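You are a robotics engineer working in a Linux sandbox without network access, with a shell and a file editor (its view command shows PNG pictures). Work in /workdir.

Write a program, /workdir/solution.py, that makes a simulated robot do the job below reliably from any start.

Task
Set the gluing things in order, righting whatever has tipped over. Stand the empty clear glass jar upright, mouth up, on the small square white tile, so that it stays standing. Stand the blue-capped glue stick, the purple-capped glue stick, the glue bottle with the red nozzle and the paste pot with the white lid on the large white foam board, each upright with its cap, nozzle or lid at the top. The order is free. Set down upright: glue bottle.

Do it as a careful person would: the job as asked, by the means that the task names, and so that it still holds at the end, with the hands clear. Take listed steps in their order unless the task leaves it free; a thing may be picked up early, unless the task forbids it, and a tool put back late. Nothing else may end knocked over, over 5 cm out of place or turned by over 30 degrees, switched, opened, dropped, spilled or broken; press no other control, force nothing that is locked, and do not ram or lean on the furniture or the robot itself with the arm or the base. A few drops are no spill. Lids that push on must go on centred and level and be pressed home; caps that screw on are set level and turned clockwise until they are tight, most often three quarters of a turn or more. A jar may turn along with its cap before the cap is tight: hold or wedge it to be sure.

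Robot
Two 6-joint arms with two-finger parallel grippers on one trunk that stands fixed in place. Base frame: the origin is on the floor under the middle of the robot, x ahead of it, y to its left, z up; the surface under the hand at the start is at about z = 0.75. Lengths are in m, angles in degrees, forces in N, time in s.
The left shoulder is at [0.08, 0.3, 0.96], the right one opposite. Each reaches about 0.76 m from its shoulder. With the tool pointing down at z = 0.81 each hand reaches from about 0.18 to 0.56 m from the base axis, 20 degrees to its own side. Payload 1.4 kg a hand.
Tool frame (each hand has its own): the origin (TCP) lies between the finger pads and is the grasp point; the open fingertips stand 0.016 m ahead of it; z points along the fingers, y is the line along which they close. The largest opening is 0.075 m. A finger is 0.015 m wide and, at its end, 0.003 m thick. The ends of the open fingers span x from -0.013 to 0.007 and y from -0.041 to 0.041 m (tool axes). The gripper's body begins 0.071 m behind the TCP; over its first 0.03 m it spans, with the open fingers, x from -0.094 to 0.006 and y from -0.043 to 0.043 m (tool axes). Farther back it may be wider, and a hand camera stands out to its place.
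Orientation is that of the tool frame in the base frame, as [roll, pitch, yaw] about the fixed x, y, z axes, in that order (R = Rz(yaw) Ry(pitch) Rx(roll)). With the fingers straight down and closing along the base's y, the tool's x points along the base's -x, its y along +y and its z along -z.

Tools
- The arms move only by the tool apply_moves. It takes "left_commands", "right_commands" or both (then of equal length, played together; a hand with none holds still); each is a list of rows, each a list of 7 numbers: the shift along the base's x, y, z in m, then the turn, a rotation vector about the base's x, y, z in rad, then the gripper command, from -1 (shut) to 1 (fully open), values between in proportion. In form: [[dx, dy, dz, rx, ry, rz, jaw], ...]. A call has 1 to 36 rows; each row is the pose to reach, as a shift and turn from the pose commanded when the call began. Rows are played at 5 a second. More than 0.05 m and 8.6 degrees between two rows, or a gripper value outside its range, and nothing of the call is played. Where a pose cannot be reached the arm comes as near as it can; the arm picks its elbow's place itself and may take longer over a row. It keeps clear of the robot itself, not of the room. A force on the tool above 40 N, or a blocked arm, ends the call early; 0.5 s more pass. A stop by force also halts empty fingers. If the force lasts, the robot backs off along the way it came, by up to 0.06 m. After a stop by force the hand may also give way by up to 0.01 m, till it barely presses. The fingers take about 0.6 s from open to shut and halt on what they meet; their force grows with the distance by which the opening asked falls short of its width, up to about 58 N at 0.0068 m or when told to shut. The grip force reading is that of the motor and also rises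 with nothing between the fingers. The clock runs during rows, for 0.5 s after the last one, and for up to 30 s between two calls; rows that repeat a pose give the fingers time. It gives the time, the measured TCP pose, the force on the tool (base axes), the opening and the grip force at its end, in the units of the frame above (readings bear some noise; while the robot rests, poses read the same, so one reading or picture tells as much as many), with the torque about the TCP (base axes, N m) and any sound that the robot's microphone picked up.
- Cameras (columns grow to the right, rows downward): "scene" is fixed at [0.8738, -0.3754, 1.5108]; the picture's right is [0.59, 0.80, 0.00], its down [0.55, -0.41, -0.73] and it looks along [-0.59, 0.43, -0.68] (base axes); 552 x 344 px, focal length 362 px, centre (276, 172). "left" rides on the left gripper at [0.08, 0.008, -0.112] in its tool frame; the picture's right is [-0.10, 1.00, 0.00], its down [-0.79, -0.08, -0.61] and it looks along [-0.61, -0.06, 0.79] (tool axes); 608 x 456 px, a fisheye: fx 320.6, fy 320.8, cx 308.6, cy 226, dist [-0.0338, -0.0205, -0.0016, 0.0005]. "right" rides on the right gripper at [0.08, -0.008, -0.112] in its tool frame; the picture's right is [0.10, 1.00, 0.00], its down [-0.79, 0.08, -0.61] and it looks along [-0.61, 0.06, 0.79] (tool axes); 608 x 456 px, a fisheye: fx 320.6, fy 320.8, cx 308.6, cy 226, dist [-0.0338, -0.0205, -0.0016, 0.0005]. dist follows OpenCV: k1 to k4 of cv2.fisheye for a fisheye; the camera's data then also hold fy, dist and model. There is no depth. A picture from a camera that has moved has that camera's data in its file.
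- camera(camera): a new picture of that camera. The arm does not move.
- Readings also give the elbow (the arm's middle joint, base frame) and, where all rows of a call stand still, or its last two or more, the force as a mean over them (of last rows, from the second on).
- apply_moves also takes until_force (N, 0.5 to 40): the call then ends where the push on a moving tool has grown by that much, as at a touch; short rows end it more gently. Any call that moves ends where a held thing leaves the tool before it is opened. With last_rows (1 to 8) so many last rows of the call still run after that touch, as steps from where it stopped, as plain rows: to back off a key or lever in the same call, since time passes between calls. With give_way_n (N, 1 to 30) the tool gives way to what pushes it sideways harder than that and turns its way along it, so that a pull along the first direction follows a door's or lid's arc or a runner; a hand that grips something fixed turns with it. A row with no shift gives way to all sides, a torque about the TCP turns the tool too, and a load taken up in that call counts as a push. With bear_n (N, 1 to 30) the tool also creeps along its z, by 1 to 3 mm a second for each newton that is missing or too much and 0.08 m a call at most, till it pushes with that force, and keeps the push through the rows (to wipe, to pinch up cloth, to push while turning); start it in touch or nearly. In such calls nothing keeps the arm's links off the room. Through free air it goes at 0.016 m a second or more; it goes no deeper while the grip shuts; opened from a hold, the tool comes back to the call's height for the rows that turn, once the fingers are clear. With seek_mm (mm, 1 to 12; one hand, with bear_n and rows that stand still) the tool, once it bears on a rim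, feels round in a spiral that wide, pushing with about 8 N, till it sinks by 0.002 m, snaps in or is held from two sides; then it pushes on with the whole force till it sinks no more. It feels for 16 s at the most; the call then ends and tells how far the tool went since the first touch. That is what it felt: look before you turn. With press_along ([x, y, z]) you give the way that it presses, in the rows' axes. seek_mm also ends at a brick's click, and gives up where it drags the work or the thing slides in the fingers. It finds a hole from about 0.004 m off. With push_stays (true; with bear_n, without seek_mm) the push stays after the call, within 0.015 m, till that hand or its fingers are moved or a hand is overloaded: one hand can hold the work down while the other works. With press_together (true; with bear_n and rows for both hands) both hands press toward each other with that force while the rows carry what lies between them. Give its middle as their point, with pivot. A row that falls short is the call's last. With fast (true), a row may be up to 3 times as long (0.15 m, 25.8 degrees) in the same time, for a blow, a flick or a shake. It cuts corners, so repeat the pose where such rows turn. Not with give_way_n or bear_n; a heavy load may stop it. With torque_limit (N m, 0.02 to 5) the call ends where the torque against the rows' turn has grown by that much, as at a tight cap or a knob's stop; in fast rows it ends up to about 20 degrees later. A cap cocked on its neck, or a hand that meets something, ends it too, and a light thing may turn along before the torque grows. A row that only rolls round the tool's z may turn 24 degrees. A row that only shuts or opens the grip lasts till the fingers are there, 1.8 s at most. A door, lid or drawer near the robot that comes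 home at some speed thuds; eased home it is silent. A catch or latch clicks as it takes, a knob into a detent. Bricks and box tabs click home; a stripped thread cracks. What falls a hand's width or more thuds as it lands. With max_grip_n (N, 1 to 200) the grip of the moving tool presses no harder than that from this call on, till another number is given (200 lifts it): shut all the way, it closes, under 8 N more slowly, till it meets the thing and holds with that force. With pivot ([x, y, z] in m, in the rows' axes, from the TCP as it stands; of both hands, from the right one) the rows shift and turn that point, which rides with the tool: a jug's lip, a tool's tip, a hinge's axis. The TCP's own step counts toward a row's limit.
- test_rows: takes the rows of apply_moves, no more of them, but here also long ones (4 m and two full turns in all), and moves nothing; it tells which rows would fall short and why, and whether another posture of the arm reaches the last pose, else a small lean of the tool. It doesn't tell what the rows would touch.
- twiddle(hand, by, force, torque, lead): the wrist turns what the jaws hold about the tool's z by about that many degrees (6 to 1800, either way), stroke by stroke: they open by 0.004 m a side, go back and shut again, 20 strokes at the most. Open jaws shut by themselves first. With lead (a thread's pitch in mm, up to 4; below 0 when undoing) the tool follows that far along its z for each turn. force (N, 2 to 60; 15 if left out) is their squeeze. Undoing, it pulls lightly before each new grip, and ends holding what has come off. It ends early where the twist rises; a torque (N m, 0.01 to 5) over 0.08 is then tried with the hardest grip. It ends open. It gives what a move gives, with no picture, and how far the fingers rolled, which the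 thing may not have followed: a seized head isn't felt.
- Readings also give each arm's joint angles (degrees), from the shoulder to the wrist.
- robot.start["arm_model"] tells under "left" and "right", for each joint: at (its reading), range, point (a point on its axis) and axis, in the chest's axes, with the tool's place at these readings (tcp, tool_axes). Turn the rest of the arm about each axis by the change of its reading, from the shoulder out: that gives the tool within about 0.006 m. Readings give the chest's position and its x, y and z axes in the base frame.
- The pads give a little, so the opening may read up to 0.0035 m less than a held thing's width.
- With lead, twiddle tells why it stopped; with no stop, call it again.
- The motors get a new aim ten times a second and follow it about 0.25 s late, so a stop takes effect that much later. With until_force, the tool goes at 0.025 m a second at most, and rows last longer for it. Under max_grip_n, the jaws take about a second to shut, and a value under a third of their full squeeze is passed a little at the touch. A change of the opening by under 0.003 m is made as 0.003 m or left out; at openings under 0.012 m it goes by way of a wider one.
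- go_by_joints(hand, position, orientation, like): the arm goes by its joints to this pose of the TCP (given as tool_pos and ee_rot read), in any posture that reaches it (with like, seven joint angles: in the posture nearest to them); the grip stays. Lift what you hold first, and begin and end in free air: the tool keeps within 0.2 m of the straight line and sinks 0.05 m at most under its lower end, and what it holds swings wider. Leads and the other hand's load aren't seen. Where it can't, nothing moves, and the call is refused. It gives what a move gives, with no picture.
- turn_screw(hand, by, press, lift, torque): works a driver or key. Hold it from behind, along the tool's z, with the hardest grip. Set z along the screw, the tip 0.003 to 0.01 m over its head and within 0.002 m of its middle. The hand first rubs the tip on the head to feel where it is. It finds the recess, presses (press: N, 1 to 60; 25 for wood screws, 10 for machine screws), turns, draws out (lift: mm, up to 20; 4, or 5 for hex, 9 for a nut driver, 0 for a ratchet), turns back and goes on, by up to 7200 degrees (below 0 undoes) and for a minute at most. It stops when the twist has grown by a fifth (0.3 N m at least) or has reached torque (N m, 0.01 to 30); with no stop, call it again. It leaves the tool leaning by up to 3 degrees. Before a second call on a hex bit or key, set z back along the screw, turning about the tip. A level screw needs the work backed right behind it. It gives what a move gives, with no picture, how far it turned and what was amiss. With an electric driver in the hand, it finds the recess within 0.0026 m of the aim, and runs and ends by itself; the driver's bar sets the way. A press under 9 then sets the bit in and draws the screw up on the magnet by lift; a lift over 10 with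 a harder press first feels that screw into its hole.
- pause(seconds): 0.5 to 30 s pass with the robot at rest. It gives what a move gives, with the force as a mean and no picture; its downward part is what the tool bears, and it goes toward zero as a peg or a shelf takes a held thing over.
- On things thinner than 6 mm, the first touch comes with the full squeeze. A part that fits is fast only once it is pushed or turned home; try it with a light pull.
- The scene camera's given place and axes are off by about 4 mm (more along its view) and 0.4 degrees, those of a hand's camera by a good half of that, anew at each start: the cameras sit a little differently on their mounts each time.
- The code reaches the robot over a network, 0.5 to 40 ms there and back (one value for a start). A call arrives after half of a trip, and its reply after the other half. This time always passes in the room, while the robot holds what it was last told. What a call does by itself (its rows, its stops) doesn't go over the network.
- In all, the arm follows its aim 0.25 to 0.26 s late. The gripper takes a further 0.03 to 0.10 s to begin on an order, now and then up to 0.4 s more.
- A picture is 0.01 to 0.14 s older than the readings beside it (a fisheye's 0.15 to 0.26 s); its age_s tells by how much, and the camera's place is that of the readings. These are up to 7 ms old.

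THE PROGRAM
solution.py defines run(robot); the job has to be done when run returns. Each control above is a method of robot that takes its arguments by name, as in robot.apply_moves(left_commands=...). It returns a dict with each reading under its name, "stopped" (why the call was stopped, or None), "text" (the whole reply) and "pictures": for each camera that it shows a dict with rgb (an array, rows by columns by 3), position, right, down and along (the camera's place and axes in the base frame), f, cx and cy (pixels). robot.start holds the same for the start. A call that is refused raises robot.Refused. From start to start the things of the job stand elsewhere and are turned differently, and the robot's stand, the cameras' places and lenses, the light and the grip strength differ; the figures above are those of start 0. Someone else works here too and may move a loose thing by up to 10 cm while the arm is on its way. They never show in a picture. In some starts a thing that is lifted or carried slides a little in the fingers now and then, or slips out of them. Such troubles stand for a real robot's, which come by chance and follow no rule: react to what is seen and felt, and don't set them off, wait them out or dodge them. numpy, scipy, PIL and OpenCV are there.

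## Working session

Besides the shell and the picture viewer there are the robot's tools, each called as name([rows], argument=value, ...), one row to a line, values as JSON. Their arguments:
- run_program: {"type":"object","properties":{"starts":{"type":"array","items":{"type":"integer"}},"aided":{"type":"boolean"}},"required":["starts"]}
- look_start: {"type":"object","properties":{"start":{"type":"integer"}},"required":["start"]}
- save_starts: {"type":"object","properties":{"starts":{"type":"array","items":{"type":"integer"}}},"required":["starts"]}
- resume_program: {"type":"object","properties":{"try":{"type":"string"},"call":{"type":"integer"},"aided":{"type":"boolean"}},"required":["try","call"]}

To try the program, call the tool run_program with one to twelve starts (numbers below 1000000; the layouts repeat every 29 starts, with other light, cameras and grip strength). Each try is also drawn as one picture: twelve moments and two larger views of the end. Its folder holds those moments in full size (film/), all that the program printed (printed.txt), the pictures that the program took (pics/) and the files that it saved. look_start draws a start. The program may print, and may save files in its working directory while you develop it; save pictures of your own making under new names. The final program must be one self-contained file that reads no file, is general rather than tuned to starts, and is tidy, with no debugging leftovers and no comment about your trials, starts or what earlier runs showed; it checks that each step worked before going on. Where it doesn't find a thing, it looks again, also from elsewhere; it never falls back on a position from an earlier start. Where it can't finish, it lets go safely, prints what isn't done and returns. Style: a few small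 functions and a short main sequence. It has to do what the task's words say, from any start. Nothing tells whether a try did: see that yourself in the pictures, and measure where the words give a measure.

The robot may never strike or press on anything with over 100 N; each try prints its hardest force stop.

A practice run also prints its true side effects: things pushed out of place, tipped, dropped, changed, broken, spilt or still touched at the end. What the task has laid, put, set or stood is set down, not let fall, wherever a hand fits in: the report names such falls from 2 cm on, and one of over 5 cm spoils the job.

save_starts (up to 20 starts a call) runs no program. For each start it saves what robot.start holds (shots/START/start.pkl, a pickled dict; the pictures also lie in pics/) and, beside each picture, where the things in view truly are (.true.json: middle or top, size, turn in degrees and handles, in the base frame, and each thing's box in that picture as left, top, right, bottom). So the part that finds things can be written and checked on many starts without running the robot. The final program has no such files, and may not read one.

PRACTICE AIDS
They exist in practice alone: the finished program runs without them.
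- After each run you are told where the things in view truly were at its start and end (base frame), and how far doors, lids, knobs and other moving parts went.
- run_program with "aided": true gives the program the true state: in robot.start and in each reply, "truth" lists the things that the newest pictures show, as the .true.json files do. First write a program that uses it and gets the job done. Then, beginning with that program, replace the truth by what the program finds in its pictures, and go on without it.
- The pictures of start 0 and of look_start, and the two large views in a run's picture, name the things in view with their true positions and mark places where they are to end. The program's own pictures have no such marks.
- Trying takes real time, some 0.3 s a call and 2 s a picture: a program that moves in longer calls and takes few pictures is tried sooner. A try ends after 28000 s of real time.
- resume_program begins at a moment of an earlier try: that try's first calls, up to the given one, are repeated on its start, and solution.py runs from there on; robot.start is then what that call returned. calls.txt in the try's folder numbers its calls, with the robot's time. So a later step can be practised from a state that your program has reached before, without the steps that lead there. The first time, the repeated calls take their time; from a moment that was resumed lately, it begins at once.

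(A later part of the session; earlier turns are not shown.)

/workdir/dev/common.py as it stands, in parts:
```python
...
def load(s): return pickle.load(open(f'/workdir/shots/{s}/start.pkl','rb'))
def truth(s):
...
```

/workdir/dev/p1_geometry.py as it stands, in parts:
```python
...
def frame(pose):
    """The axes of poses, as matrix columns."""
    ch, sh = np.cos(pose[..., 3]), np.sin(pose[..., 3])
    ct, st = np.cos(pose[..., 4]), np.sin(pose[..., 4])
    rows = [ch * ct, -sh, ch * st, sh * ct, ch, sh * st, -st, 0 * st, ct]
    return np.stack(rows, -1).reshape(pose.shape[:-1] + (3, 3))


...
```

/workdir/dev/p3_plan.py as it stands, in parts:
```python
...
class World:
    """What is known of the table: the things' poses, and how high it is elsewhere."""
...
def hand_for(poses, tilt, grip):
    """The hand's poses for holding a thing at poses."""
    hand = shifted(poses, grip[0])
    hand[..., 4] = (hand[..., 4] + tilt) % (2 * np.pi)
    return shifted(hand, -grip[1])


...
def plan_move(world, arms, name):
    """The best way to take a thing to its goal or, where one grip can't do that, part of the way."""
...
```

```bash
cd /workdir; cat dev/common.py dev/posefit.py dev/look.py; cat solution.py; ls view shots/0 shots/0/pics runs/004_start0; cat shots/0/pics/*scene*.true.json | head -c 3000
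```

```text
import json, pickle, numpy as np, cv2, glob, os
def load(s): return pickle.load(open(f'/workdir/shots/{s}/start.pkl','rb'))
def truth(s):
    out=[];seen=set()
    for c in ('scene','left','right'):
        d=json.load(open(f'/workdir/shots/{s}/pics/000_{c}.true.json'))
        for t in d['things']:
            k=(t['name'],tuple(t.get('centre',t.get('top',[]))))
            if k in seen: continue
            seen.add(k); out.append(t)
    return out
from scipy.spatial.transform import Rotation as Rot
class Cam:
    def __init__(s,p):
        s.rgb=p['rgb']; s.c=np.array(p['position'],float); s.R=Rot.from_matrix(np.array([p['right'],p['down'],p['along']]).T).as_matrix()
        s.f=np.array([p['f'],p.get('fy',p['f'])]); s.pp=np.array([p['cx'],p['cy']]); s.k=p.get('dist')
    def project(s,P,R=None,c=None):
        R=s.R if R is None else R; c=s.c if c is None else c
        X=(np.asarray(P)-c)@R
        if s.k is None: return X[...,:2]/X[...,2:]*s.f+s.pp
        r=np.hypot(X[...,0],X[...,1])+1e-12; t=np.arctan2(r,X[...,2]); t2=t*t
        td=t*(1+t2*(s.k[0]+t2*(s.k[1]+t2*(s.k[2]+t2*s.k[3]))))
        return X[...,:2]*(td/r)[...,None]*s.f+s.pp
def rect(c,sx,sy,yaw,z,n=12):
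    a=np.radians(yaw);u=np.array([np.cos(a),np.sin(a)]);v=np.array([-u[1],u[0]])
    C=[np.array(c[:2])+i*sx/2*u+j*sy/2*v for i,j in((1,1),(1,-1),(-1,-1),(-1,1),(1,1))]
    P=np.vstack([np.linspace(C[i],C[i+1],n) for i in range(4)]); return np.c_[P,np.full(len(P),z)]
def circ(c,r,z,n=24):
    a=np.linspace(0,2*np.pi,n); return np.c_[c[0]+r*np.cos(a),c[1]+r*np.sin(a),np.full(n,z)]
def curves(T):
    out=[]
    for t in T:
        if 'centre' not in t: continue
        n=t['name'];c=t['centre']
        if n in('foam base board','drip tile'): out.append(rect(c,t['size'][0],t['size'][1],t['yaw'],t['foot_top_z'][1]))
        if n=='glue stick': out+= [circ(c,0.01,0.75),circ(c,0.0105,0.833)]
        if n in('paste pot','paint pot'): out+= [circ(c,0.026,0.75),circ(c,0.024,0.803)]
    return out
from common import *
from scipy.optimize import least_squares
from scipy.ndimage import map_coordinates
def feats(rgb):
    f=cv2.GaussianBlur(rgb.astype(np.float32),(0,0),0.7)+3
    L=np.log(f)
    return L
def sample(F,uv): return map_coordinates(F,[uv[...,1],uv[...,0]],order=1,mode='nearest')
def fitpose(cam,T,R0=None,c0=None,prior=0.0):
    L=feats(cam.rgb); F=L[...,2]+0.5*(L[...,2]-L[...,0]); dark=cv2.dilate((cam.rgb.max(2)<55).astype(np.uint8),np.ones((9,9)))
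    G=L[...,1]-L[...,0]
    items=[]
    for t in T:
        if 'centre' not in t: continue
        if t['name'] in('foam base board','drip tile'):
            a=np.radians(t['yaw']);u=np.array([np.cos(a),np.sin(a),0]);v=np.array([-u[1],u[0],0]);c=np.array(t['centre']);c[2]=t['foot_top_z'][1]
            for n,m,h,w in((u,v,0,1),(-u,v,0,1),(v,u,1,0),(-v,u,1,0)):
                for s in np.linspace(-.45,.45,20 if t['size'][0]>0.1 else 8):
                    items.append((c+n*t['size'][h]/2+m*s*t['size'][w],n))
    P=np.array([i[0] for i in items]);N=np.array([i[1] for i in items])
    R=cam.R if R0 is None else R0;c=cam.c if c0 is None else c0
    x=np.zeros(6)
    pose=lambda x:(Rot.from_rotvec(x[:3]).as_matrix()@R,c+x[3:])
    for w in (25,20,12,6,3,3):
        uv=cam.project(P,*pose(x));T3=np.cross(N,[0,0,1]);tg=cam.project(P+1e-3*T3,*pose(x))-uv;n=np.c_[tg[:,1],-tg[:,0]];n/=np.linalg.norm(n,axis=1)[:,None]
        n*=np.sign(((cam.project(P+1e-3*N,*pose(x))-uv)*n).sum(1))[:,None]
        s=np.arange(-w,w+.1,0.25);S=uv[:,None]+s[None,:,None]*n[:,None]
        g=sample(F,S-n[:,None])-sample(F,S+n[:,None]);g[sample(dark,S)>0]=0
        k=g.argmax(1);ok=(g.max(1)>0.15)&(uv[:,0]>3)&(uv[:,0]<604)&(uv[:,1]>3)&(uv[:,1]<452)
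        tgt=S[np.arange(len(P)),k]
        res=lambda x:np.r_[((cam.project(P,*pose(x))-tgt)*n).sum(1)[ok],x[:3]*10,x[3:]*(300 if w>10 else 30)]
        x=least_squares(res,x,loss='cauchy',f_scale=max(0.5,w/6)).x
    return pose(x),np.median(np.abs(res(x)[:-6])),ok.sum()
if __name__=='__main__':
  np.set_printoptions(precision=1,suppress=True,linewidth=200)
  for s in (0,8,12):
    st,out=pickle.load(open(f'../runs/004_start{s}/cal.pkl','rb'))
    print('start',s)
    for i,o in enumerate(out):
        if i in(16,17,18): continue
        cam=Cam(o['pic']);(R,c),m,n=fitpose(cam,st['truth'])
        sd=o['side'];Rt=Rot.from_euler('xyz',o['r'][sd+'_ee_rot'],degrees=True).as_matrix();p=np.array(o['r'][sd+'_tool_pos'])
        D=R@cam.R.T; ptrue=c+D@(p-cam.c)
        rv=Rot.from_matrix(D).as_rotvec(degrees=True)
        print(i,o['cmd'][1:],'rotW',rv,'rotT',rv@Rt,'dTCP',(ptrue-p)*1e3,'dTCP_T',(ptrue-p)@Rt*1e3,'res %.2f'%m,n)
from common import *
rows=[]
for s,i in((0,17),(8,18),(12,15),(8,19)):
    st,out=pickle.load(open(f'../runs/004_start{s}/cal.pkl','rb'))
    rgb=out[i]['pic']['rgb'][0:300,130:560]
    L=np.log(cv2.GaussianBlur(rgb.astype(np.float32),(0,0),1.0)+4)
    F=np.dstack([L[...,0]-L[...,1],L[...,2]-L[...,1],L[...,1]]);f=F.reshape(-1,3);f=f[(f[:,0]-f[:,1]>0.2)&(f[:,2]>4)];w=np.median(f,0);print(w);G=F-w
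    g=lambda a:cv2.cvtColor(np.clip(a,0,255).astype(np.uint8),cv2.COLOR_GRAY2BGR)
    rows.append(np.hstack([rgb[:,:,::-1],g(100-(G[...,0]+0.8*G[...,1])*1200),g(60+(G[...,1]-G[...,0])*300),g(128+G[...,2]*250)]))
cv2.imwrite('../view/col.png',np.vstack(rows))
import time, pickle, numpy as np
from scipy.spatial.transform import Rotation as Rot
def tool(psi,p,r=0):
    return Rot.from_euler('ZYX',[psi,-p,r],degrees=True).as_matrix()@np.diag([-1.,1,-1])
def run(robot):
    out=[]
    def shot(side,pos,psi,p,roll):
        try:
            r=robot.go_by_joints(hand=side,position=[float(x) for x in pos],orientation=[float(x) for x in Rot.from_matrix(tool(psi,p,roll)).as_euler('xyz',degrees=True)])
        except robot.Refused as e:
            return
        r=robot.pause(seconds=0.6)
        out.append(dict(side=side,cmd=(pos,psi,p,roll),r={k:v for k,v in r.items() if k not in('truth','pictures')},scene=robot.camera(camera='scene')['pictures']['scene'],pic=robot.camera(camera=side)['pictures'][side]))
    robot.go_by_joints(hand='left',position=[0.25,0.55,1.0],orientation=[180,0,-130])
    robot.go_by_joints(hand='right',position=[0.35,-0.3,1.0],orientation=[180,0,180])
    R0=tool(25,100)
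    for pitch,psi in ((100,25),(60,25),(110,-20),(70,70),(30,25),(120,70),(60,-30)):
        for roll in (-100,-60,-25,0,25,60,100):
            R=tool(psi,pitch)@Rot.from_euler('z',roll,degrees=True).as_matrix()
            pos=np.array([0.46,-0.12,1.14])+0.1*R[:,2]+0.044*R[:,0]
            e=Rot.from_matrix(R@np.diag([-1.,1,-1])).as_euler('ZYX',degrees=True)
            shot('right',pos,e[0],-e[1],e[2])
    print(len(out))
    pickle.dump((robot.start,out),open('cal.pkl','wb'))
runs/004_start0:
cal.pkl
calls.txt
film
film.png
pics
printed.txt
solution.py

shots/0:
pics
start.pkl

shots/0/pics:
000_left.json
000_left.png
000_left.true.json
000_right.json
000_right.png
000_right.true.json
000_scene.json
000_scene.png
000_scene.true.json

view:
cal.png
col.png
hand.png
hands.png
jars.png
shapes.png
sheet0.png
sheet1.png
sheet2.png
sheet3.png
t.png
{"time_s": 0.0, "things": [{"name": "rinsing jar", "centre": [0.541, 0.225, 0.782], "size": [0.066, 0.066, 0.088], "yaw": -89.0, "tilt": 91, "foot_top_z": [0.749, 0.816], "box": [364, 194, 405, 233]}, {"name": "drip tile", "centre": [0.345, 0.175, 0.753], "size": [0.07, 0.07, 0.006], "yaw": -171.0, "tilt": 0, "foot_top_z": [0.75, 0.756], "box": [303, 175, 336, 200]}, {"name": "white glue bottle", "centre": [0.5, -0.013, 0.837], "size": [0.066, 0.042, 0.175], "yaw": -85.0, "tilt": 0, "foot_top_z": [0.75, 0.925], "box": [292, 208, 319, 265]}, {"name": "foam base board", "top": [0.38, -0.196, 0.755], "size": [0.23, 0.16], "yaw": -90.0}, {"name": "glue stick", "centre": [0.53, -0.236, 0.791], "size": [0.02, 0.02, 0.058], "yaw": -90.0, "tilt": 0, "foot_top_z": [0.762, 0.82], "box": [228, 305, 239, 319]}, {"name": "glue stick", "centre": [0.55, -0.146, 0.791], "size": [0.02, 0.02, 0.058], "yaw": -90.0, "tilt": 0, "foot_top_z": [0.762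, 0.82], "box": [268, 289, 278, 303]}, {"name": "paste pot", "centre": [0.39, 0.004, 0.775], "size": [0.052, 0.052, 0.05], "yaw": -90.0, "tilt": 0, "foot_top_z": [0.75, 0.8], "box": [273, 216, 293, 231]}, {"name": "paint pot lid", "centre": [0.43, 0.224, 0.797], "size": [0.048, 0.047, 0.012], "yaw": -90.0, "tilt": 0, "foot_top_z": [0.791, 0.803], "box": [345, 178, 363, 193]}, {"name": "paint pot", "centre": [0.43, 0.224, 0.775], "size": [0.052, 0.052, 0.05], "yaw": -90.0, "tilt": 0, "foot_top_z": [0.75, 0.8], "box": [343, 187, 362, 203]}, {"name": "glue stick cap", "centre": [0.53, -0.236, 0.822], "size": [0.021, 0.021, 0.023], "yaw": -90.0, "tilt": 0, "foot_top_z": [0.81, 0.833], "box": [226, 294, 237, 309]}, {"name": "foam base board", "centre": [0.38, -0.196, 0.752], "size": [0.24, 0.17, 0.005], "yaw": -90.0, "tilt": 0, "foot_top_z": [0.75, 0.755], "box": [164, 215, 276, 315]}, {"name": "blue glue stick knob", "centre": [0.53, -0.236, 0.756], "handles": [[0.53, -0.236, 0.756]], "moves": "turns", "axis": [0.0, 0.0, 1.0], "pivot": [0.53, -0.236, 0.75], "now": -0.0, "shut_open": [0.0, 720.0]}, {"name": "glue stick cap", "centre": [0.55, -0.146, 0.822], "size": [0.021, 0.021, 0.023], "yaw": -90.0, "tilt": 0, "foot_top_z": [0.81, 0.833], "box": [268, 277, 278, 292]}, {"name": "paper swim ring", "centre": [0.58, -0.285, 0.75], "corners": [[0.594, -0.279, 0.75], [0.574, -0.27, 0.75], [0.566, -0.291, 0.75], [0.58, -0.301, 0.75]], "top_z": 0.75, "own_corners": [[0.569, -0.274, 0.75], [0.569, -0.296, 0.75], [0.591, -0.296, 0.75], [0.591, -0.274, 0.75]], "lies_open": 1.0}, {"name": "paper swim ring", "centre": [0.585, -0.215, 0.75], "corners": [[0.596, -0.226, 0.75], [0.591, -0.201, 0.75], [0.574, -0.204, 0.75], [0.574, -0.226, 0.75]], "top_z": 0.75, "own_corners": [[0.574, -0.204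, 0.75], [0.574, -0.226, 0.75], [0.596, -0.226, 0.75], [0.596, -0.204, 0.75]], "lies_open": 1.0, "box": [250, 324, 264, 339]}, {"name": "wooden parasol stand", "centre": [0.65, -0.245, 0.763], "size": [0.042, 0.042, 0.026], "yaw": -90.0, "tilt": 0, "foot_t
```

View /workdir/start0/pics/000_scene.png

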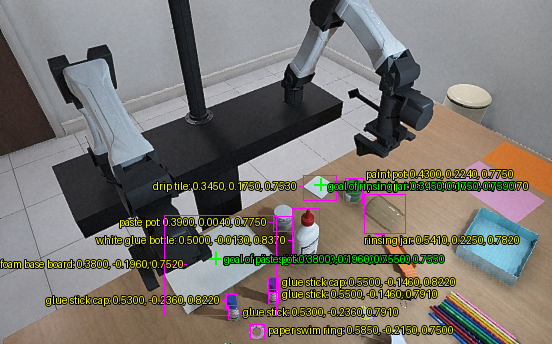

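```bash
cd /workdir/dev; cat > lay.py <<'E'
from common import *
def poses(T):
    """truth list -> my names -> pose"""
    out={}; sticks=[]
    for t in T:
        if 'centre' not in t: continue
        n=t['name']; c=np.array(t['centre'])
        if n=='foam base board': out['board']=np.r_[c[:2],0.75,np.radians(t['yaw']+90),0]
        if n=='drip tile': out['tile']=np.r_[c[:2],0.75,np.radians(t['yaw']),0]
        if n=='white glue bottle': out['bottle']=np.r_[c[:2],0.75,np.radians(t['yaw']+90),0]
        if n in('paste pot','paint pot'): out[n]=np.r_[c[:2],0.75,0,0]
        if n=='rinsing jar':
            h=np.radians(t['yaw']+90); out['jar']=np.r_[c[0]-0.044*np.cos(h),c[1]-0.044*np.sin(h),0.783,h,np.pi/2]
    b=out.get('board')
    if b is not None:
        R=np.array([[np.cos(b[3]),-np.sin(b[3])],[np.sin(b[3]),np.cos(b[3])]])
        out['blue stick']=np.r_[b[:2]+R@[0.15,-0.04],0.75,0,0]; out['purple stick']=np.r_[b[:2]+R@[0.17,0.05],0.75,0,0]
        out.setdefault('paste pot',np.r_[b[:2]+R@[0.01,0.2],0.75,0,0]); out.setdefault('paint pot',np.r_[b[:2]+R@[0.05,0.42],0.75,0,0])
    return out
if __name__=='__main__':
    for s in range(29):
        T=truth(s); P=poses(T)
        tl=[(t['name'],t['tilt']) for t in T if t.get('tilt',0)>5]
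        print(s,' '.join('%s(%.2f,%.2f,%d)'%(k[:6],v[0],v[1],np.degrees(v[3])) for k,v in sorted(P.items()) if k in('board','tile','bottle','jar')),[x for x in tl if 'jar' not in x[0] and 'pencil' not in x[0]][:3])
E
python lay.py
```

```text
0 board(0.38,-0.20,0) bottle(0.50,-0.01,5) jar(0.50,0.22,1) tile(0.34,0.17,-171) []
1 board(0.43,-0.11,0) bottle(0.56,0.08,258) jar(0.55,0.31,1) tile(0.41,0.20,69) []
2 board(0.43,-0.17,0) bottle(0.56,0.07,-88) jar(0.55,0.25,1) tile(0.46,0.12,119) []
3 board(0.38,-0.24,0) bottle(0.47,-0.07,9) jar(0.50,0.18,1) tile(0.45,0.09,137) []
4 board(0.43,-0.17,0) bottle(0.56,-0.01,-18) jar(0.55,0.25,1) tile(0.37,0.23,143) []
5 bottle(0.50,-0.08,107) jar(0.68,0.12,-44) tile(0.55,0.12,-93) [('paper parasol', 67)]
6 board(0.38,-0.20,0) bottle(0.47,0.01,37) jar(0.50,0.22,1) tile(0.34,0.22,89) []
7 board(0.33,-0.13,0) bottle(0.42,0.06,-40) jar(0.45,0.29,1) tile(0.27,0.25,-19) []
8 board(0.43,-0.17,0) bottle(0.55,0.07,198) jar(0.55,0.25,1) tile(0.37,0.16,-159) []
9 board(0.33,-0.20,0) bottle(0.44,-0.01,176) jar(0.45,0.22,1) tile(0.26,-0.03,-175) []
10 board(0.38,-0.07,0) bottle(0.50,0.10,219) jar(0.50,0.35,1) tile(0.39,0.26,77) []
11 board(0.38,-0.21,0) bottle(0.47,-0.00,142) jar(0.50,0.21,1) tile(0.32,0.21,-159) []
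12 board(0.38,-0.22,0) bottle(0.47,0.07,-79) jar(0.50,0.20,1) tile(0.33,0.18,136) []
13 board(0.43,-0.25,0) bottle(0.55,-0.05,-22) jar(0.55,0.17,1) tile(0.47,0.08,87) []
14 board(0.38,-0.10,0) bottle(0.50,0.07,168) jar(0.50,0.32,1) tile(0.43,0.21,-81) []
15 board(0.38,-0.26,0) bottle(0.49,0.01,6) jar(0.50,0.16,1) tile(0.32,0.17,176) []
16 board(0.38,-0.27,0) bottle(0.51,-0.03,152) jar(0.50,0.15,1) tile(0.37,0.04,35) []
17 board(0.43,-0.07,0) bottle(0.55,0.16,188) jar(0.55,0.35,1) tile(0.39,0.28,-36) []
18 board(0.38,-0.26,0) bottle(0.49,-0.08,203) jar(0.50,0.16,1) tile(0.32,0.13,72) []
19 board(0.38,-0.18,0) bottle(0.51,0.01,95) jar(0.50,0.24,1) tile(0.38,0.12,21) []
20 board(0.33,-0.18,0) bottle(0.44,0.05,58) jar(0.45,0.24,1) tile(0.33,0.12,-14) []
21 board(0.38,-0.03,0) bottle(0.47,0.18,185) jar(0.50,0.39,1) tile(0.32,0.31,-123) []
22 board(0.38,-0.07,0) bottle(0.49,0.11,199) jar(0.50,0.35,1) tile(0.34,0.35,-10) []
23 board(0.38,-0.04,0) bottle(0.50,0.11,5) jar(0.50,0.38,1) tile(0.34,0.40,-66) []
24 board(0.38,-0.23,0) bottle(0.43,0.07,-6) jar(0.50,0.19,1) tile(0.35,0.11,-9) []
25 board(0.38,-0.17,0) bottle(0.50,0.02,-21) jar(0.50,0.25,1) tile(0.35,0.17,118) []
26 board(0.43,-0.13,0) bottle(0.56,0.04,7) jar(0.55,0.29,1) tile(0.37,0.20,-74) []
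27 board(0.38,-0.31,0) bottle(0.48,-0.05,-18) jar(0.50,0.11,1) tile(0.35,-0.03,-14) []
28 board(0.43,-0.16,0) bottle(0.55,-0.07,179) jar(0.55,0.26,1) tile(0.38,0.23,-11) []
```

View /workdir/view/sheet0.png

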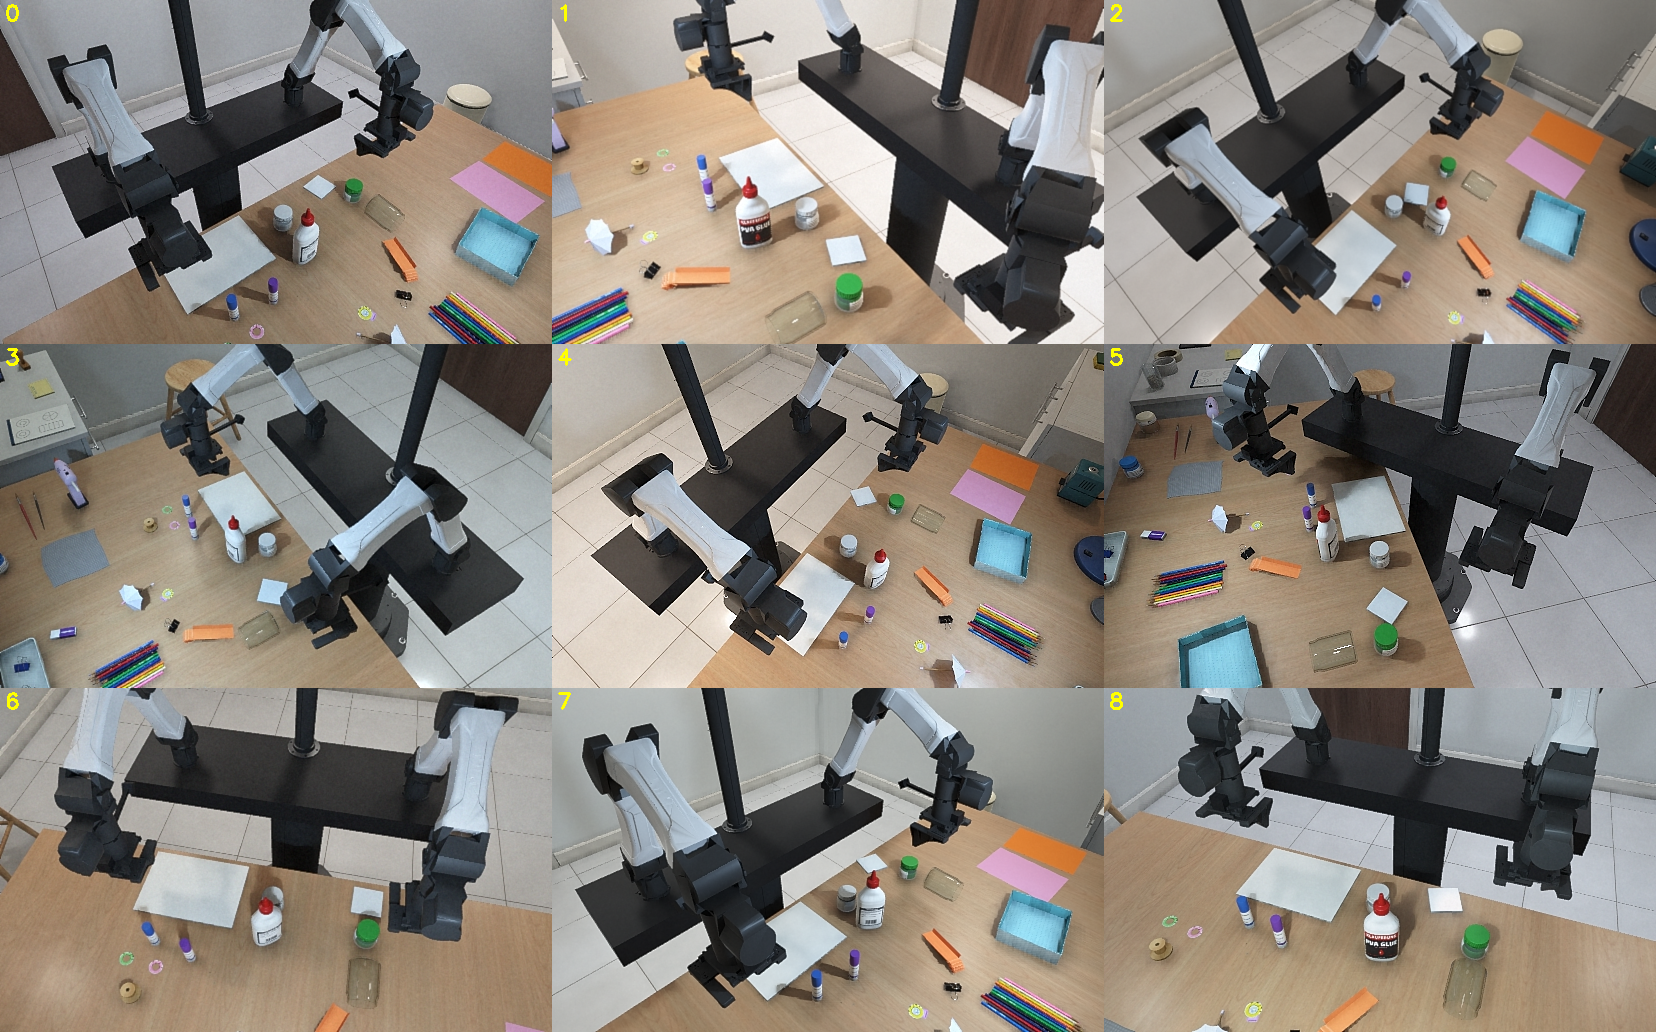

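```bash
cd /workdir/dev; python - <<'E'
from common import *
for t in truth(5): print(t)
E
cat > build.sh <<'E'
#!/bin/bash
# build.sh [dev]  -> core.py (all parts) and solution.py
cd /workdir/dev
cat p1_geometry.py p2_vision.py p3_plan.py p4_*.py p5_*.py 2>/dev/null > core.py
if [ "$1" = dev ]; then cat core.py tail.py > ../solution.py; elif [ "$1" = final ]; then cp core.py ../solution.py; fi
E
chmod +x build.sh; ./build.sh; wc -l core.py
```

```text
{'name': 'rinsing jar', 'centre': [0.715, 0.092, 0.782], 'size': [0.066, 0.066, 0.088], 'yaw': -134.0, 'tilt': 91, 'foot_top_z': [0.749, 0.816], 'box': [205, 286, 254, 329]}
{'name': 'drip tile', 'centre': [0.554, 0.125, 0.753], 'size': [0.07, 0.07, 0.006], 'yaw': -93.0, 'tilt': 0, 'foot_top_z': [0.75, 0.756], 'box': [262, 243, 304, 281]}
{'name': 'white glue bottle', 'centre': [0.497, -0.083, 0.837], 'size': [0.066, 0.042, 0.175], 'yaw': 17.0, 'tilt': 0, 'foot_top_z': [0.75, 0.925], 'box': [212, 161, 235, 218]}
{'name': 'foam base board', 'top': [0.304, -0.092, 0.755], 'size': [0.23, 0.16], 'yaw': -135.0}
{'name': 'glue stick', 'centre': [0.382, -0.226, 0.791], 'size': [0.02, 0.02, 0.058], 'yaw': -135.0, 'tilt': 0, 'foot_top_z': [0.762, 0.82], 'box': [204, 148, 213, 162]}
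{'name': 'glue stick', 'centre': [0.46, -0.177, 0.791], 'size': [0.02, 0.02, 0.058], 'yaw': -135.0, 'tilt': 0, 'foot_top_z': [0.762, 0.82], 'box': [200, 171, 210, 186]}
{'name': 'paste pot', 'centre': [0.453, 0.042, 0.775], 'size': [0.052, 0.052, 0.05], 'yaw': -135.0, 'tilt': 0, 'foot_top_z': [0.75, 0.8], 'box': [265, 210, 286, 225]}
{'name': 'glue stick cap', 'centre': [0.382, -0.226, 0.822], 'size': [0.021, 0.021, 0.023], 'yaw': -135.0, 'tilt': 0, 'foot_top_z': [0.81, 0.833], 'box': [202, 139, 211, 150]}
{'name': 'blue glue stick knob', 'centre': [0.382, -0.226, 0.756], 'handles': [[0.382, -0.226, 0.756]], 'moves': 'turns', 'axis': [0.0, 0.0, 1.0], 'pivot': [0.382, -0.226, 0.75], 'now': -0.0, 'shut_open': [0.0, 720.0]}
{'name': 'glue stick cap', 'centre': [0.46, -0.177, 0.822], 'size': [0.021, 0.021, 0.023], 'yaw': -135.0, 'tilt': 0, 'foot_top_z': [0.81, 0.833], 'box': [198, 162, 207, 174]}
{'name': 'paper swim ring', 'centre': [0.524, -0.315, 0.75], 'corners': [[0.535, -0.326, 0.75], [0.535, -0.304, 0.75], [0.518, -0.3, 0.75], [0.513, -0.326, 0.75]], 'top_z': 0.75, 'own_corners': [[0.524, -0.299, 0.75], [0.509, -0.315, 0.75], [0.524, -0.33, 0.75], [0.54, -0.315, 0.75]], 'lies_open': 1.0, 'box': [147, 177, 159, 185]}
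{'name': 'paper air bed', 'centre': [0.529, -0.314, 0.75], 'corners': [[0.541, -0.33, 0.75], [0.549, -0.313, 0.75], [0.517, -0.3, 0.75], [0.51, -0.314, 0.75]], 'top_z': 0.75, 'own_corners': [[0.521, -0.299, 0.75], [0.512, -0.317, 0.75], [0.541, -0.33, 0.75], [0.549, -0.313, 0.75]], 'lies_open': 1.0, 'box': [145, 179, 156, 187]}
{'name': 'paper swim ring', 'centre': [0.297, -0.389, 0.75], 'corners': [[0.297, -0.404, 0.75], [0.311, -0.383, 0.75], [0.297, -0.373, 0.75], [0.282, -0.389, 0.75]], 'top_z': 0.75, 'own_corners': [[0.297, -0.373, 0.75], [0.282, -0.389, 0.75], [0.297, -0.404, 0.75], [0.312, -0.389, 0.75]], 'lies_open': 1.0}
{'name': 'purple glue stick knob', 'centre': [0.46, -0.177, 0.756], 'handles': [[0.46, -0.177, 0.756]], 'moves': 'turns', 'axis': [0.0, 0.0, 1.0], 'pivot': [0.46, -0.177, 0.75], 'now': -0.0, 'shut_open': [0.0, 720.0]}
{'name': 'wooden parasol stand', 'centre': [0.322, -0.456, 0.763], 'size': [0.042, 0.042, 0.026], 'yaw': -135.0, 'tilt': 0, 'foot_top_z': [0.75, 0.776]}
{'name': 'paper parasol', 'centre': [0.556, -0.38, 0.774], 'size': [0.077, 0.079, 0.114], 'yaw': -120.0, 'tilt': 67, 'foot_top_z': [0.704, 0.845], 'box': [104, 161, 145, 188]}
640 core.py
```

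```bash
cd /workdir/dev; sed -i "s/        if 'centre' not in t: continue\n        n=t\['name'\]; c=np/X/" lay.py; python - <<'E'
import re
s=open('lay.py').read()
s=s.replace("""        if 'centre' not in t: continue
""","""        if t['name']=='foam base board' and 'top' in t: t=dict(t,centre=t['top'])
        if 'centre' not in t: continue
""")
open('lay.py','w').write(s)
E
cat > tplan.py <<'E'
import time,sys
from lay import *
from core import *
class FakeRobot:
    def __init__(s,st): s.start=st
def true_relief(world,T):
    P=poses(T); b=P['board']
    loc=(CELLS-b[:2])@frame(b)[:2,:2]
    world.relief[:]=TABLE
    world.relief[loc[...,0]<-0.105]=TABLE+0.002
    world.relief[(CELLS[...,0]<0.15)&(abs(CELLS[...,1])<0.45)]=0.87
    world.relief[np.hypot(CELLS[...,0],CELLS[...,1])<0.06]=2
    for t in T:
        if any(k in t['name'] for k in('glue','pot','jar','tile','board')): continue
        if 'centre' in t:
            r=max(t.get('size',[.03])[:2])/2
            world.relief[np.linalg.norm(CELLS-t['centre'][:2],axis=-1)<min(r,0.04)]=TABLE+0.025
d=lambda p:'(%.3f %.3f %.3f h%d t%d)'%(*p[:3],np.degrees(p[3]),np.degrees(p[4]))
if __name__=='__main__':
  for s in map(int,sys.argv[1:]):
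    st=load(s);T=truth(s);rb=FakeRobot(st);arms=[Arm(rb,'left'),Arm(rb,'right')]
    w=World();w.things=poses(T);true_relief(w,T)
    print('start',s)
    for name in ('blue stick','purple stick','bottle','paste pot','jar'):
        for k in range(4):
            t=time.time();p=plan_move(w,arms,name)
            a=hand_for(p.source,p.tilt,p.grip);b=hand_for(p.target,p.tilt,p.grip)
            print('  %-12s %.1f %s %s p%d -> %s p%d %s %.1fs'%(name,p.cost,p.arm.side,d(a),180-np.degrees(a[4]),d(b),180-np.degrees(b[4]),p.final,time.time()-t))
            w.things[name]=p.target
            if p.final or p.cost==np.inf: break
E
python tplan.py 0 1 2 5 9 21 27
```

```text
start 0
  blue stick   1.0 right (0.530 -0.236 0.793 h45 t150) p30 -> (0.415 -0.271 0.798 h59 t150) p30 True 0.3s
  purple stick 1.2 right (0.550 -0.146 0.793 h14 t160) p20 -> (0.415 -0.201 0.798 h75 t160) p20 True 0.2s
  bottle       0.8 right (0.500 -0.013 0.896 h29 t150) p30 -> (0.380 -0.126 0.901 h59 t150) p30 True 0.2s
  paste pot    3.3 right (0.390 0.004 0.778 h0 t140) p40 -> (0.345 -0.206 0.783 h45 t140) p40 True 0.3s
  jar          10.1 left (0.549 0.225 0.783 h0 t160) p20 -> (0.493 0.018 0.783 h-75 t160) p20 False 2.4s
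  jar          3.5 right (0.493 0.018 0.783 h-75 t220) p-40 -> (0.345 0.175 0.808 h59 t130) p50 True 0.0s
start 1
  blue stick   1.0 right (0.580 -0.151 0.793 h45 t150) p30 -> (0.465 -0.186 0.798 h-14 t150) p30 True 0.2s
  purple stick 1.8 right (0.600 -0.061 0.793 h14 t140) p40 -> (0.470 -0.074 0.798 h0 t140) p40 True 0.2s
  bottle       1.1 left (0.558 0.082 0.896 h-29 t140) p40 -> (0.430 -0.036 0.901 h-59 t140) p40 True 0.2s
  paste pot    2.7 right (0.440 0.089 0.778 h0 t140) p40 -> (0.395 -0.121 0.783 h45 t140) p40 True 0.2s
  jar          10.3 left (0.599 0.310 0.783 h0 t160) p20 -> (0.427 0.402 0.783 h105 t160) p20 False 1.4s
  jar          3.3 left (0.427 0.402 0.783 h104 t220) p-40 -> (0.415 0.205 0.808 h29 t130) p50 True 0.0s
start 2
  blue stick   1.0 right (0.580 -0.209 0.793 h45 t150) p30 -> (0.465 -0.244 0.798 h-29 t150) p30 True 0.2s
  purple stick 1.6 right (0.600 -0.119 0.793 h14 t150) p30 -> (0.465 -0.174 0.798 h90 t150) p30 True 0.2s
  bottle       0.9 left (0.562 0.066 0.896 h-29 t140) p40 -> (0.430 -0.099 0.901 h-59 t140) p40 True 0.2s
  paste pot    2.7 right (0.440 0.031 0.778 h0 t140) p40 -> (0.395 -0.179 0.783 h45 t140) p40 True 0.2s
  jar          10.1 left (0.599 0.252 0.783 h0 t160) p20 -> (0.397 0.168 0.783 h-105 t160) p20 False 1.5s
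  jar          3.3 left (0.397 0.168 0.783 h-105 t210) p-30 -> (0.457 0.122 0.808 h-59 t119) p60 True 0.0s
start 5
  blue stick   1.2 right (0.382 -0.226 0.793 h45 t160) p20 -> (0.276 -0.170 0.798 h105 t160) p20 True 0.3s
  purple stick 1.6 right (0.460 -0.177 0.793 h75 t160) p20 -> (0.325 -0.120 0.798 h45 t160) p20 True 0.3s
  bottle       0.7 right (0.497 -0.083 0.896 h29 t150) p30 -> (0.353 -0.043 0.901 h59 t150) p30 True 0.2s
  paste pot    3.3 left (0.453 0.042 0.778 h-59 t150) p30 -> (0.249 -0.090 0.783 h-59 t150) p30 True 0.3s
  jar          inf left (0.721 0.086 0.783 h-44 t90) p90 -> (0.554 0.125 0.808 h-165 t0) p180 True 1.0s
start 9
  blue stick   1.0 right (0.480 -0.243 0.793 h59 t160) p20 -> (0.365 -0.278 0.798 h-59 t160) p20 True 0.2s
  purple stick 1.1 right (0.500 -0.153 0.793 h14 t160) p20 -> (0.365 -0.208 0.798 h90 t160) p20 True 0.2s
  bottle       0.8 right (0.438 -0.011 0.896 h45 t150) p30 -> (0.330 -0.133 0.901 h59 t150) p30 True 0.2s
  paste pot    4.0 left (0.340 -0.003 0.778 h-90 t140) p40 -> (0.290 -0.278 0.783 h-45 t140) p40 True 0.2s
  jar          9.8 left (0.499 0.218 0.783 h0 t170) p10 -> (0.367 0.372 0.783 h105 t170) p10 False 2.9s
  jar          3.1 left (0.367 0.372 0.783 h104 t220) p-40 -> (0.258 -0.026 0.808 h-105 t130) p50 True 0.0s
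start 21
  blue stick   1.0 right (0.530 -0.066 0.793 h45 t150) p30 -> (0.415 -0.101 0.798 h59 t150) p30 True 0.2s
  purple stick 1.1 left (0.550 0.024 0.793 h-29 t150) p30 -> (0.415 -0.031 0.798 h-75 t150) p30 True 0.3s
  bottle       0.7 left (0.465 0.181 0.896 h-14 t150) p30 -> (0.380 0.044 0.901 h-45 t150) p30 True 0.2s
  paste pot    2.9 right (0.390 0.174 0.778 h14 t140) p40 -> (0.345 -0.036 0.783 h45 t140) p40 True 0.3s
  jar          10.7 left (0.549 0.395 0.783 h0 t160) p20 -> (0.373 0.288 0.783 h-75 t160) p20 False 1.6s
  jar          4.2 left (0.373 0.288 0.783 h-75 t220) p-40 -> (0.316 0.313 0.808 h59 t130) p50 True 0.0s
start 27
  blue stick   1.0 right (0.530 -0.348 0.793 h45 t150) p30 -> (0.415 -0.383 0.798 h45 t150) p30 True 0.2s
  purple stick 1.1 right (0.550 -0.258 0.793 h0 t150) p30 -> (0.415 -0.313 0.798 h-75 t150) p30 True 0.2s
  bottle       0.8 right (0.479 -0.049 0.896 h29 t150) p30 -> (0.380 -0.238 0.901 h-14 t150) p30 True 0.2s
  paste pot    2.9 right (0.390 -0.108 0.778 h-14 t140) p40 -> (0.345 -0.318 0.783 h45 t140) p40 True 0.2s
  jar          9.7 left (0.549 0.113 0.783 h0 t160) p20 -> (0.463 -0.012 0.783 h-75 t160) p20 False 2.3s
  jar          2.9 right (0.463 -0.012 0.783 h104 t130) p50 -> (0.352 -0.026 0.808 h150 t220) p-40 True 0.0s
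```

```bash
cd /workdir; df -h . | tail -1; du -sh runs/*; ls runs/004_start0/pics | head -12; cat runs/004_start0/pics/$(ls runs/004_start0/pics | grep json | sed -n 8p); head -c 900 runs/004_start0/calls.txt; python - <<'E'
import pickle
st,out=pickle.load(open('/workdir/runs/004_start0/cal.pkl','rb'))
print(out[0]['r']); print({k:v for k,v in out[0]['pic'].items() if k!='rgb'})
E
```

```text
/dev/vda        252G  1.7G   80G   3% /
6.2M	runs/003_start0
39M	runs/004_start0
39M	runs/004_start12
38M	runs/004_start8
5.4M	runs/005_start12
72M	runs/006_start12
000_left.json
000_left.png
000_right.json
000_right.png
000_scene.json
000_scene.png
003_right.json
003_right.png
004_scene.json
004_scene.png
007_right.json
007_right.png
{"position": [0.2215, -0.3016, 1.0919], "right": [-0.094, 0.9955, 0.0022], "down": [0.7919, 0.0734, 0.6061], "along": [0.6033, 0.0588, -0.7954], "f": 320.6, "cx": 308.6, "cy": 226.0, "fy": 320.8, "dist": [-0.0338, -0.0205, -0.0016, 0.0005], "model": "fisheye", "age_s": 0.221}1 0.9 s go_by_joints
2 2.0 s pause
3 2.0 s camera
4 2.0 s camera
5 2.9 s go_by_joints
6 4.0 s pause
7 4.0 s camera
8 4.8 s go_by_joints
9 5.9 s pause
10 6.0 s camera
11 6.9 s go_by_joints
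12 8.0 s pause
13 8.0 s camera
14 8.8 s go_by_joints
15 9.9 s pause
16 9.9 s camera
17 9.9 s camera
18 10.7 s go_by_joints
19 11.8 s pause
20 11.8 s camera
21 12.7 s go_by_joints
22 13.8 s pause
23 13.8 s camera
24 14.7 s go_by_joints
25 15.8 s pause
26 15.8 s camera
27 16.7 s go_by_joints
28 17.8 s pause
29 17.8 s camera
30 17.8 s camera
31 18.8 s go_by_joints
32 19.9 s pause
33 19.9 s camera
34 20.9 s go_by_joints
35 22.0 s pause
36 22.0 s camera
37 22.9 s go_by_joints
38 24.0 s pause
39 24.0 s camera
40 25.4 s go_by_joints
41 26.5 s pause
42 26.5 s camera
43 26.5 s camera
44 27.5 s go_by_joints
45 28.6 s pause
46 28.6 s camera
47 29.8 s go_by_joints
48 30.9 s pause
49 30.9 s camera
50 32.3 s go_by_jo{'stopped': None, 'text': 'time: 2.0\nleft_tool_pos: [0.3976, 0.2976, 0.8857]\nleft_ee_rot: [-179.6, 0.2, 179.5]\nleft_wrist_force: [0.0, 0.5, -0.2]\nleft_mean force: [0.06, 0.02, -0.16]\nleft_ft_torque: [0.02, 0.0, -0.03]\nleft_opening: 0.075\nleft_grip_force: 0.0\nleft_joint angles: [0.3, 26.7, 0.0, 93.2, 59.9, 89.6, -0.3]\nleft_elbow: [0.1979, 0.2992, 1.1958]\nright_tool_pos: [0.3795, -0.2457, 0.9768]\nright_ee_rot: [179.8, -0.6, -179.7]\nright_wrist_force: [-1.1, -0.3, -1.3]\nright_mean force: [-1.04, -0.3, -1.56]\nright_ft_torque: [0.05, -0.04, 0.03]\nright_opening: 0.075\nright_grip_force: 0.1\nright_joint angles: [8.4, 21.7, 0.0, 79.5, 79.3, 89.8, 8.1]\nright_elbow: [0.176, -0.283, 1.2048]\nchest position: [-0.0001, -0.0001, 0.96]\nchest axes: [[1.0, 0.0, 0.0], [0.0, 1.0, 0.0], [0.0, 0.0, 1.0]]', 'time': 2.0, 'left_tool_pos': [0.3976, 0.2976, 0.8857], 'left_ee_rot': [-179.6, 0.2, 179.5], 'left_wrist_force': [0.0, 0.5, -0.2], 'left_mean force': [0.06, 0.02, -0.16], 'left_ft_torque': [0.02, 0.0, -0.03], 'left_opening': 0.075, 'left_grip_force': 0.0, 'left_joint angles':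 [0.3, 26.7, 0.0, 93.2, 59.9, 89.6, -0.3], 'left_elbow': [0.1979, 0.2992, 1.1958], 'right_tool_pos': [0.3795, -0.2457, 0.9768], 'right_ee_rot': [179.8, -0.6, -179.7], 'right_wrist_force': [-1.1, -0.3, -1.3], 'right_mean force': [-1.04, -0.3, -1.56], 'right_ft_torque': [0.05, -0.04, 0.03], 'right_opening': 0.075, 'right_grip_force': 0.1, 'right_joint angles': [8.4, 21.7, 0.0, 79.5, 79.3, 89.8, 8.1], 'right_elbow': [0.176, -0.283, 1.2048], 'chest position': [-0.0001, -0.0001, 0.96], 'chest axes': [[1.0, 0.0, 0.0], [0.0, 1.0, 0.0], [0.0, 0.0, 1.0]]}
{'position': array([ 0.2995, -0.2536,  1.0893]), 'right': array([-0.1033,  0.9946,  0.0041]), 'down': array([0.7929, 0.0798, 0.6041]), 'along': array([ 0.6006,  0.0657, -0.7969]), 'f': 320.6, 'cx': 308.6, 'cy': 226.0, 'fy': 320.8, 'dist': array([-0.0338, -0.0205, -0.0016,  0.0005]), 'model': 'fisheye', 'age_s': 0.204}
```

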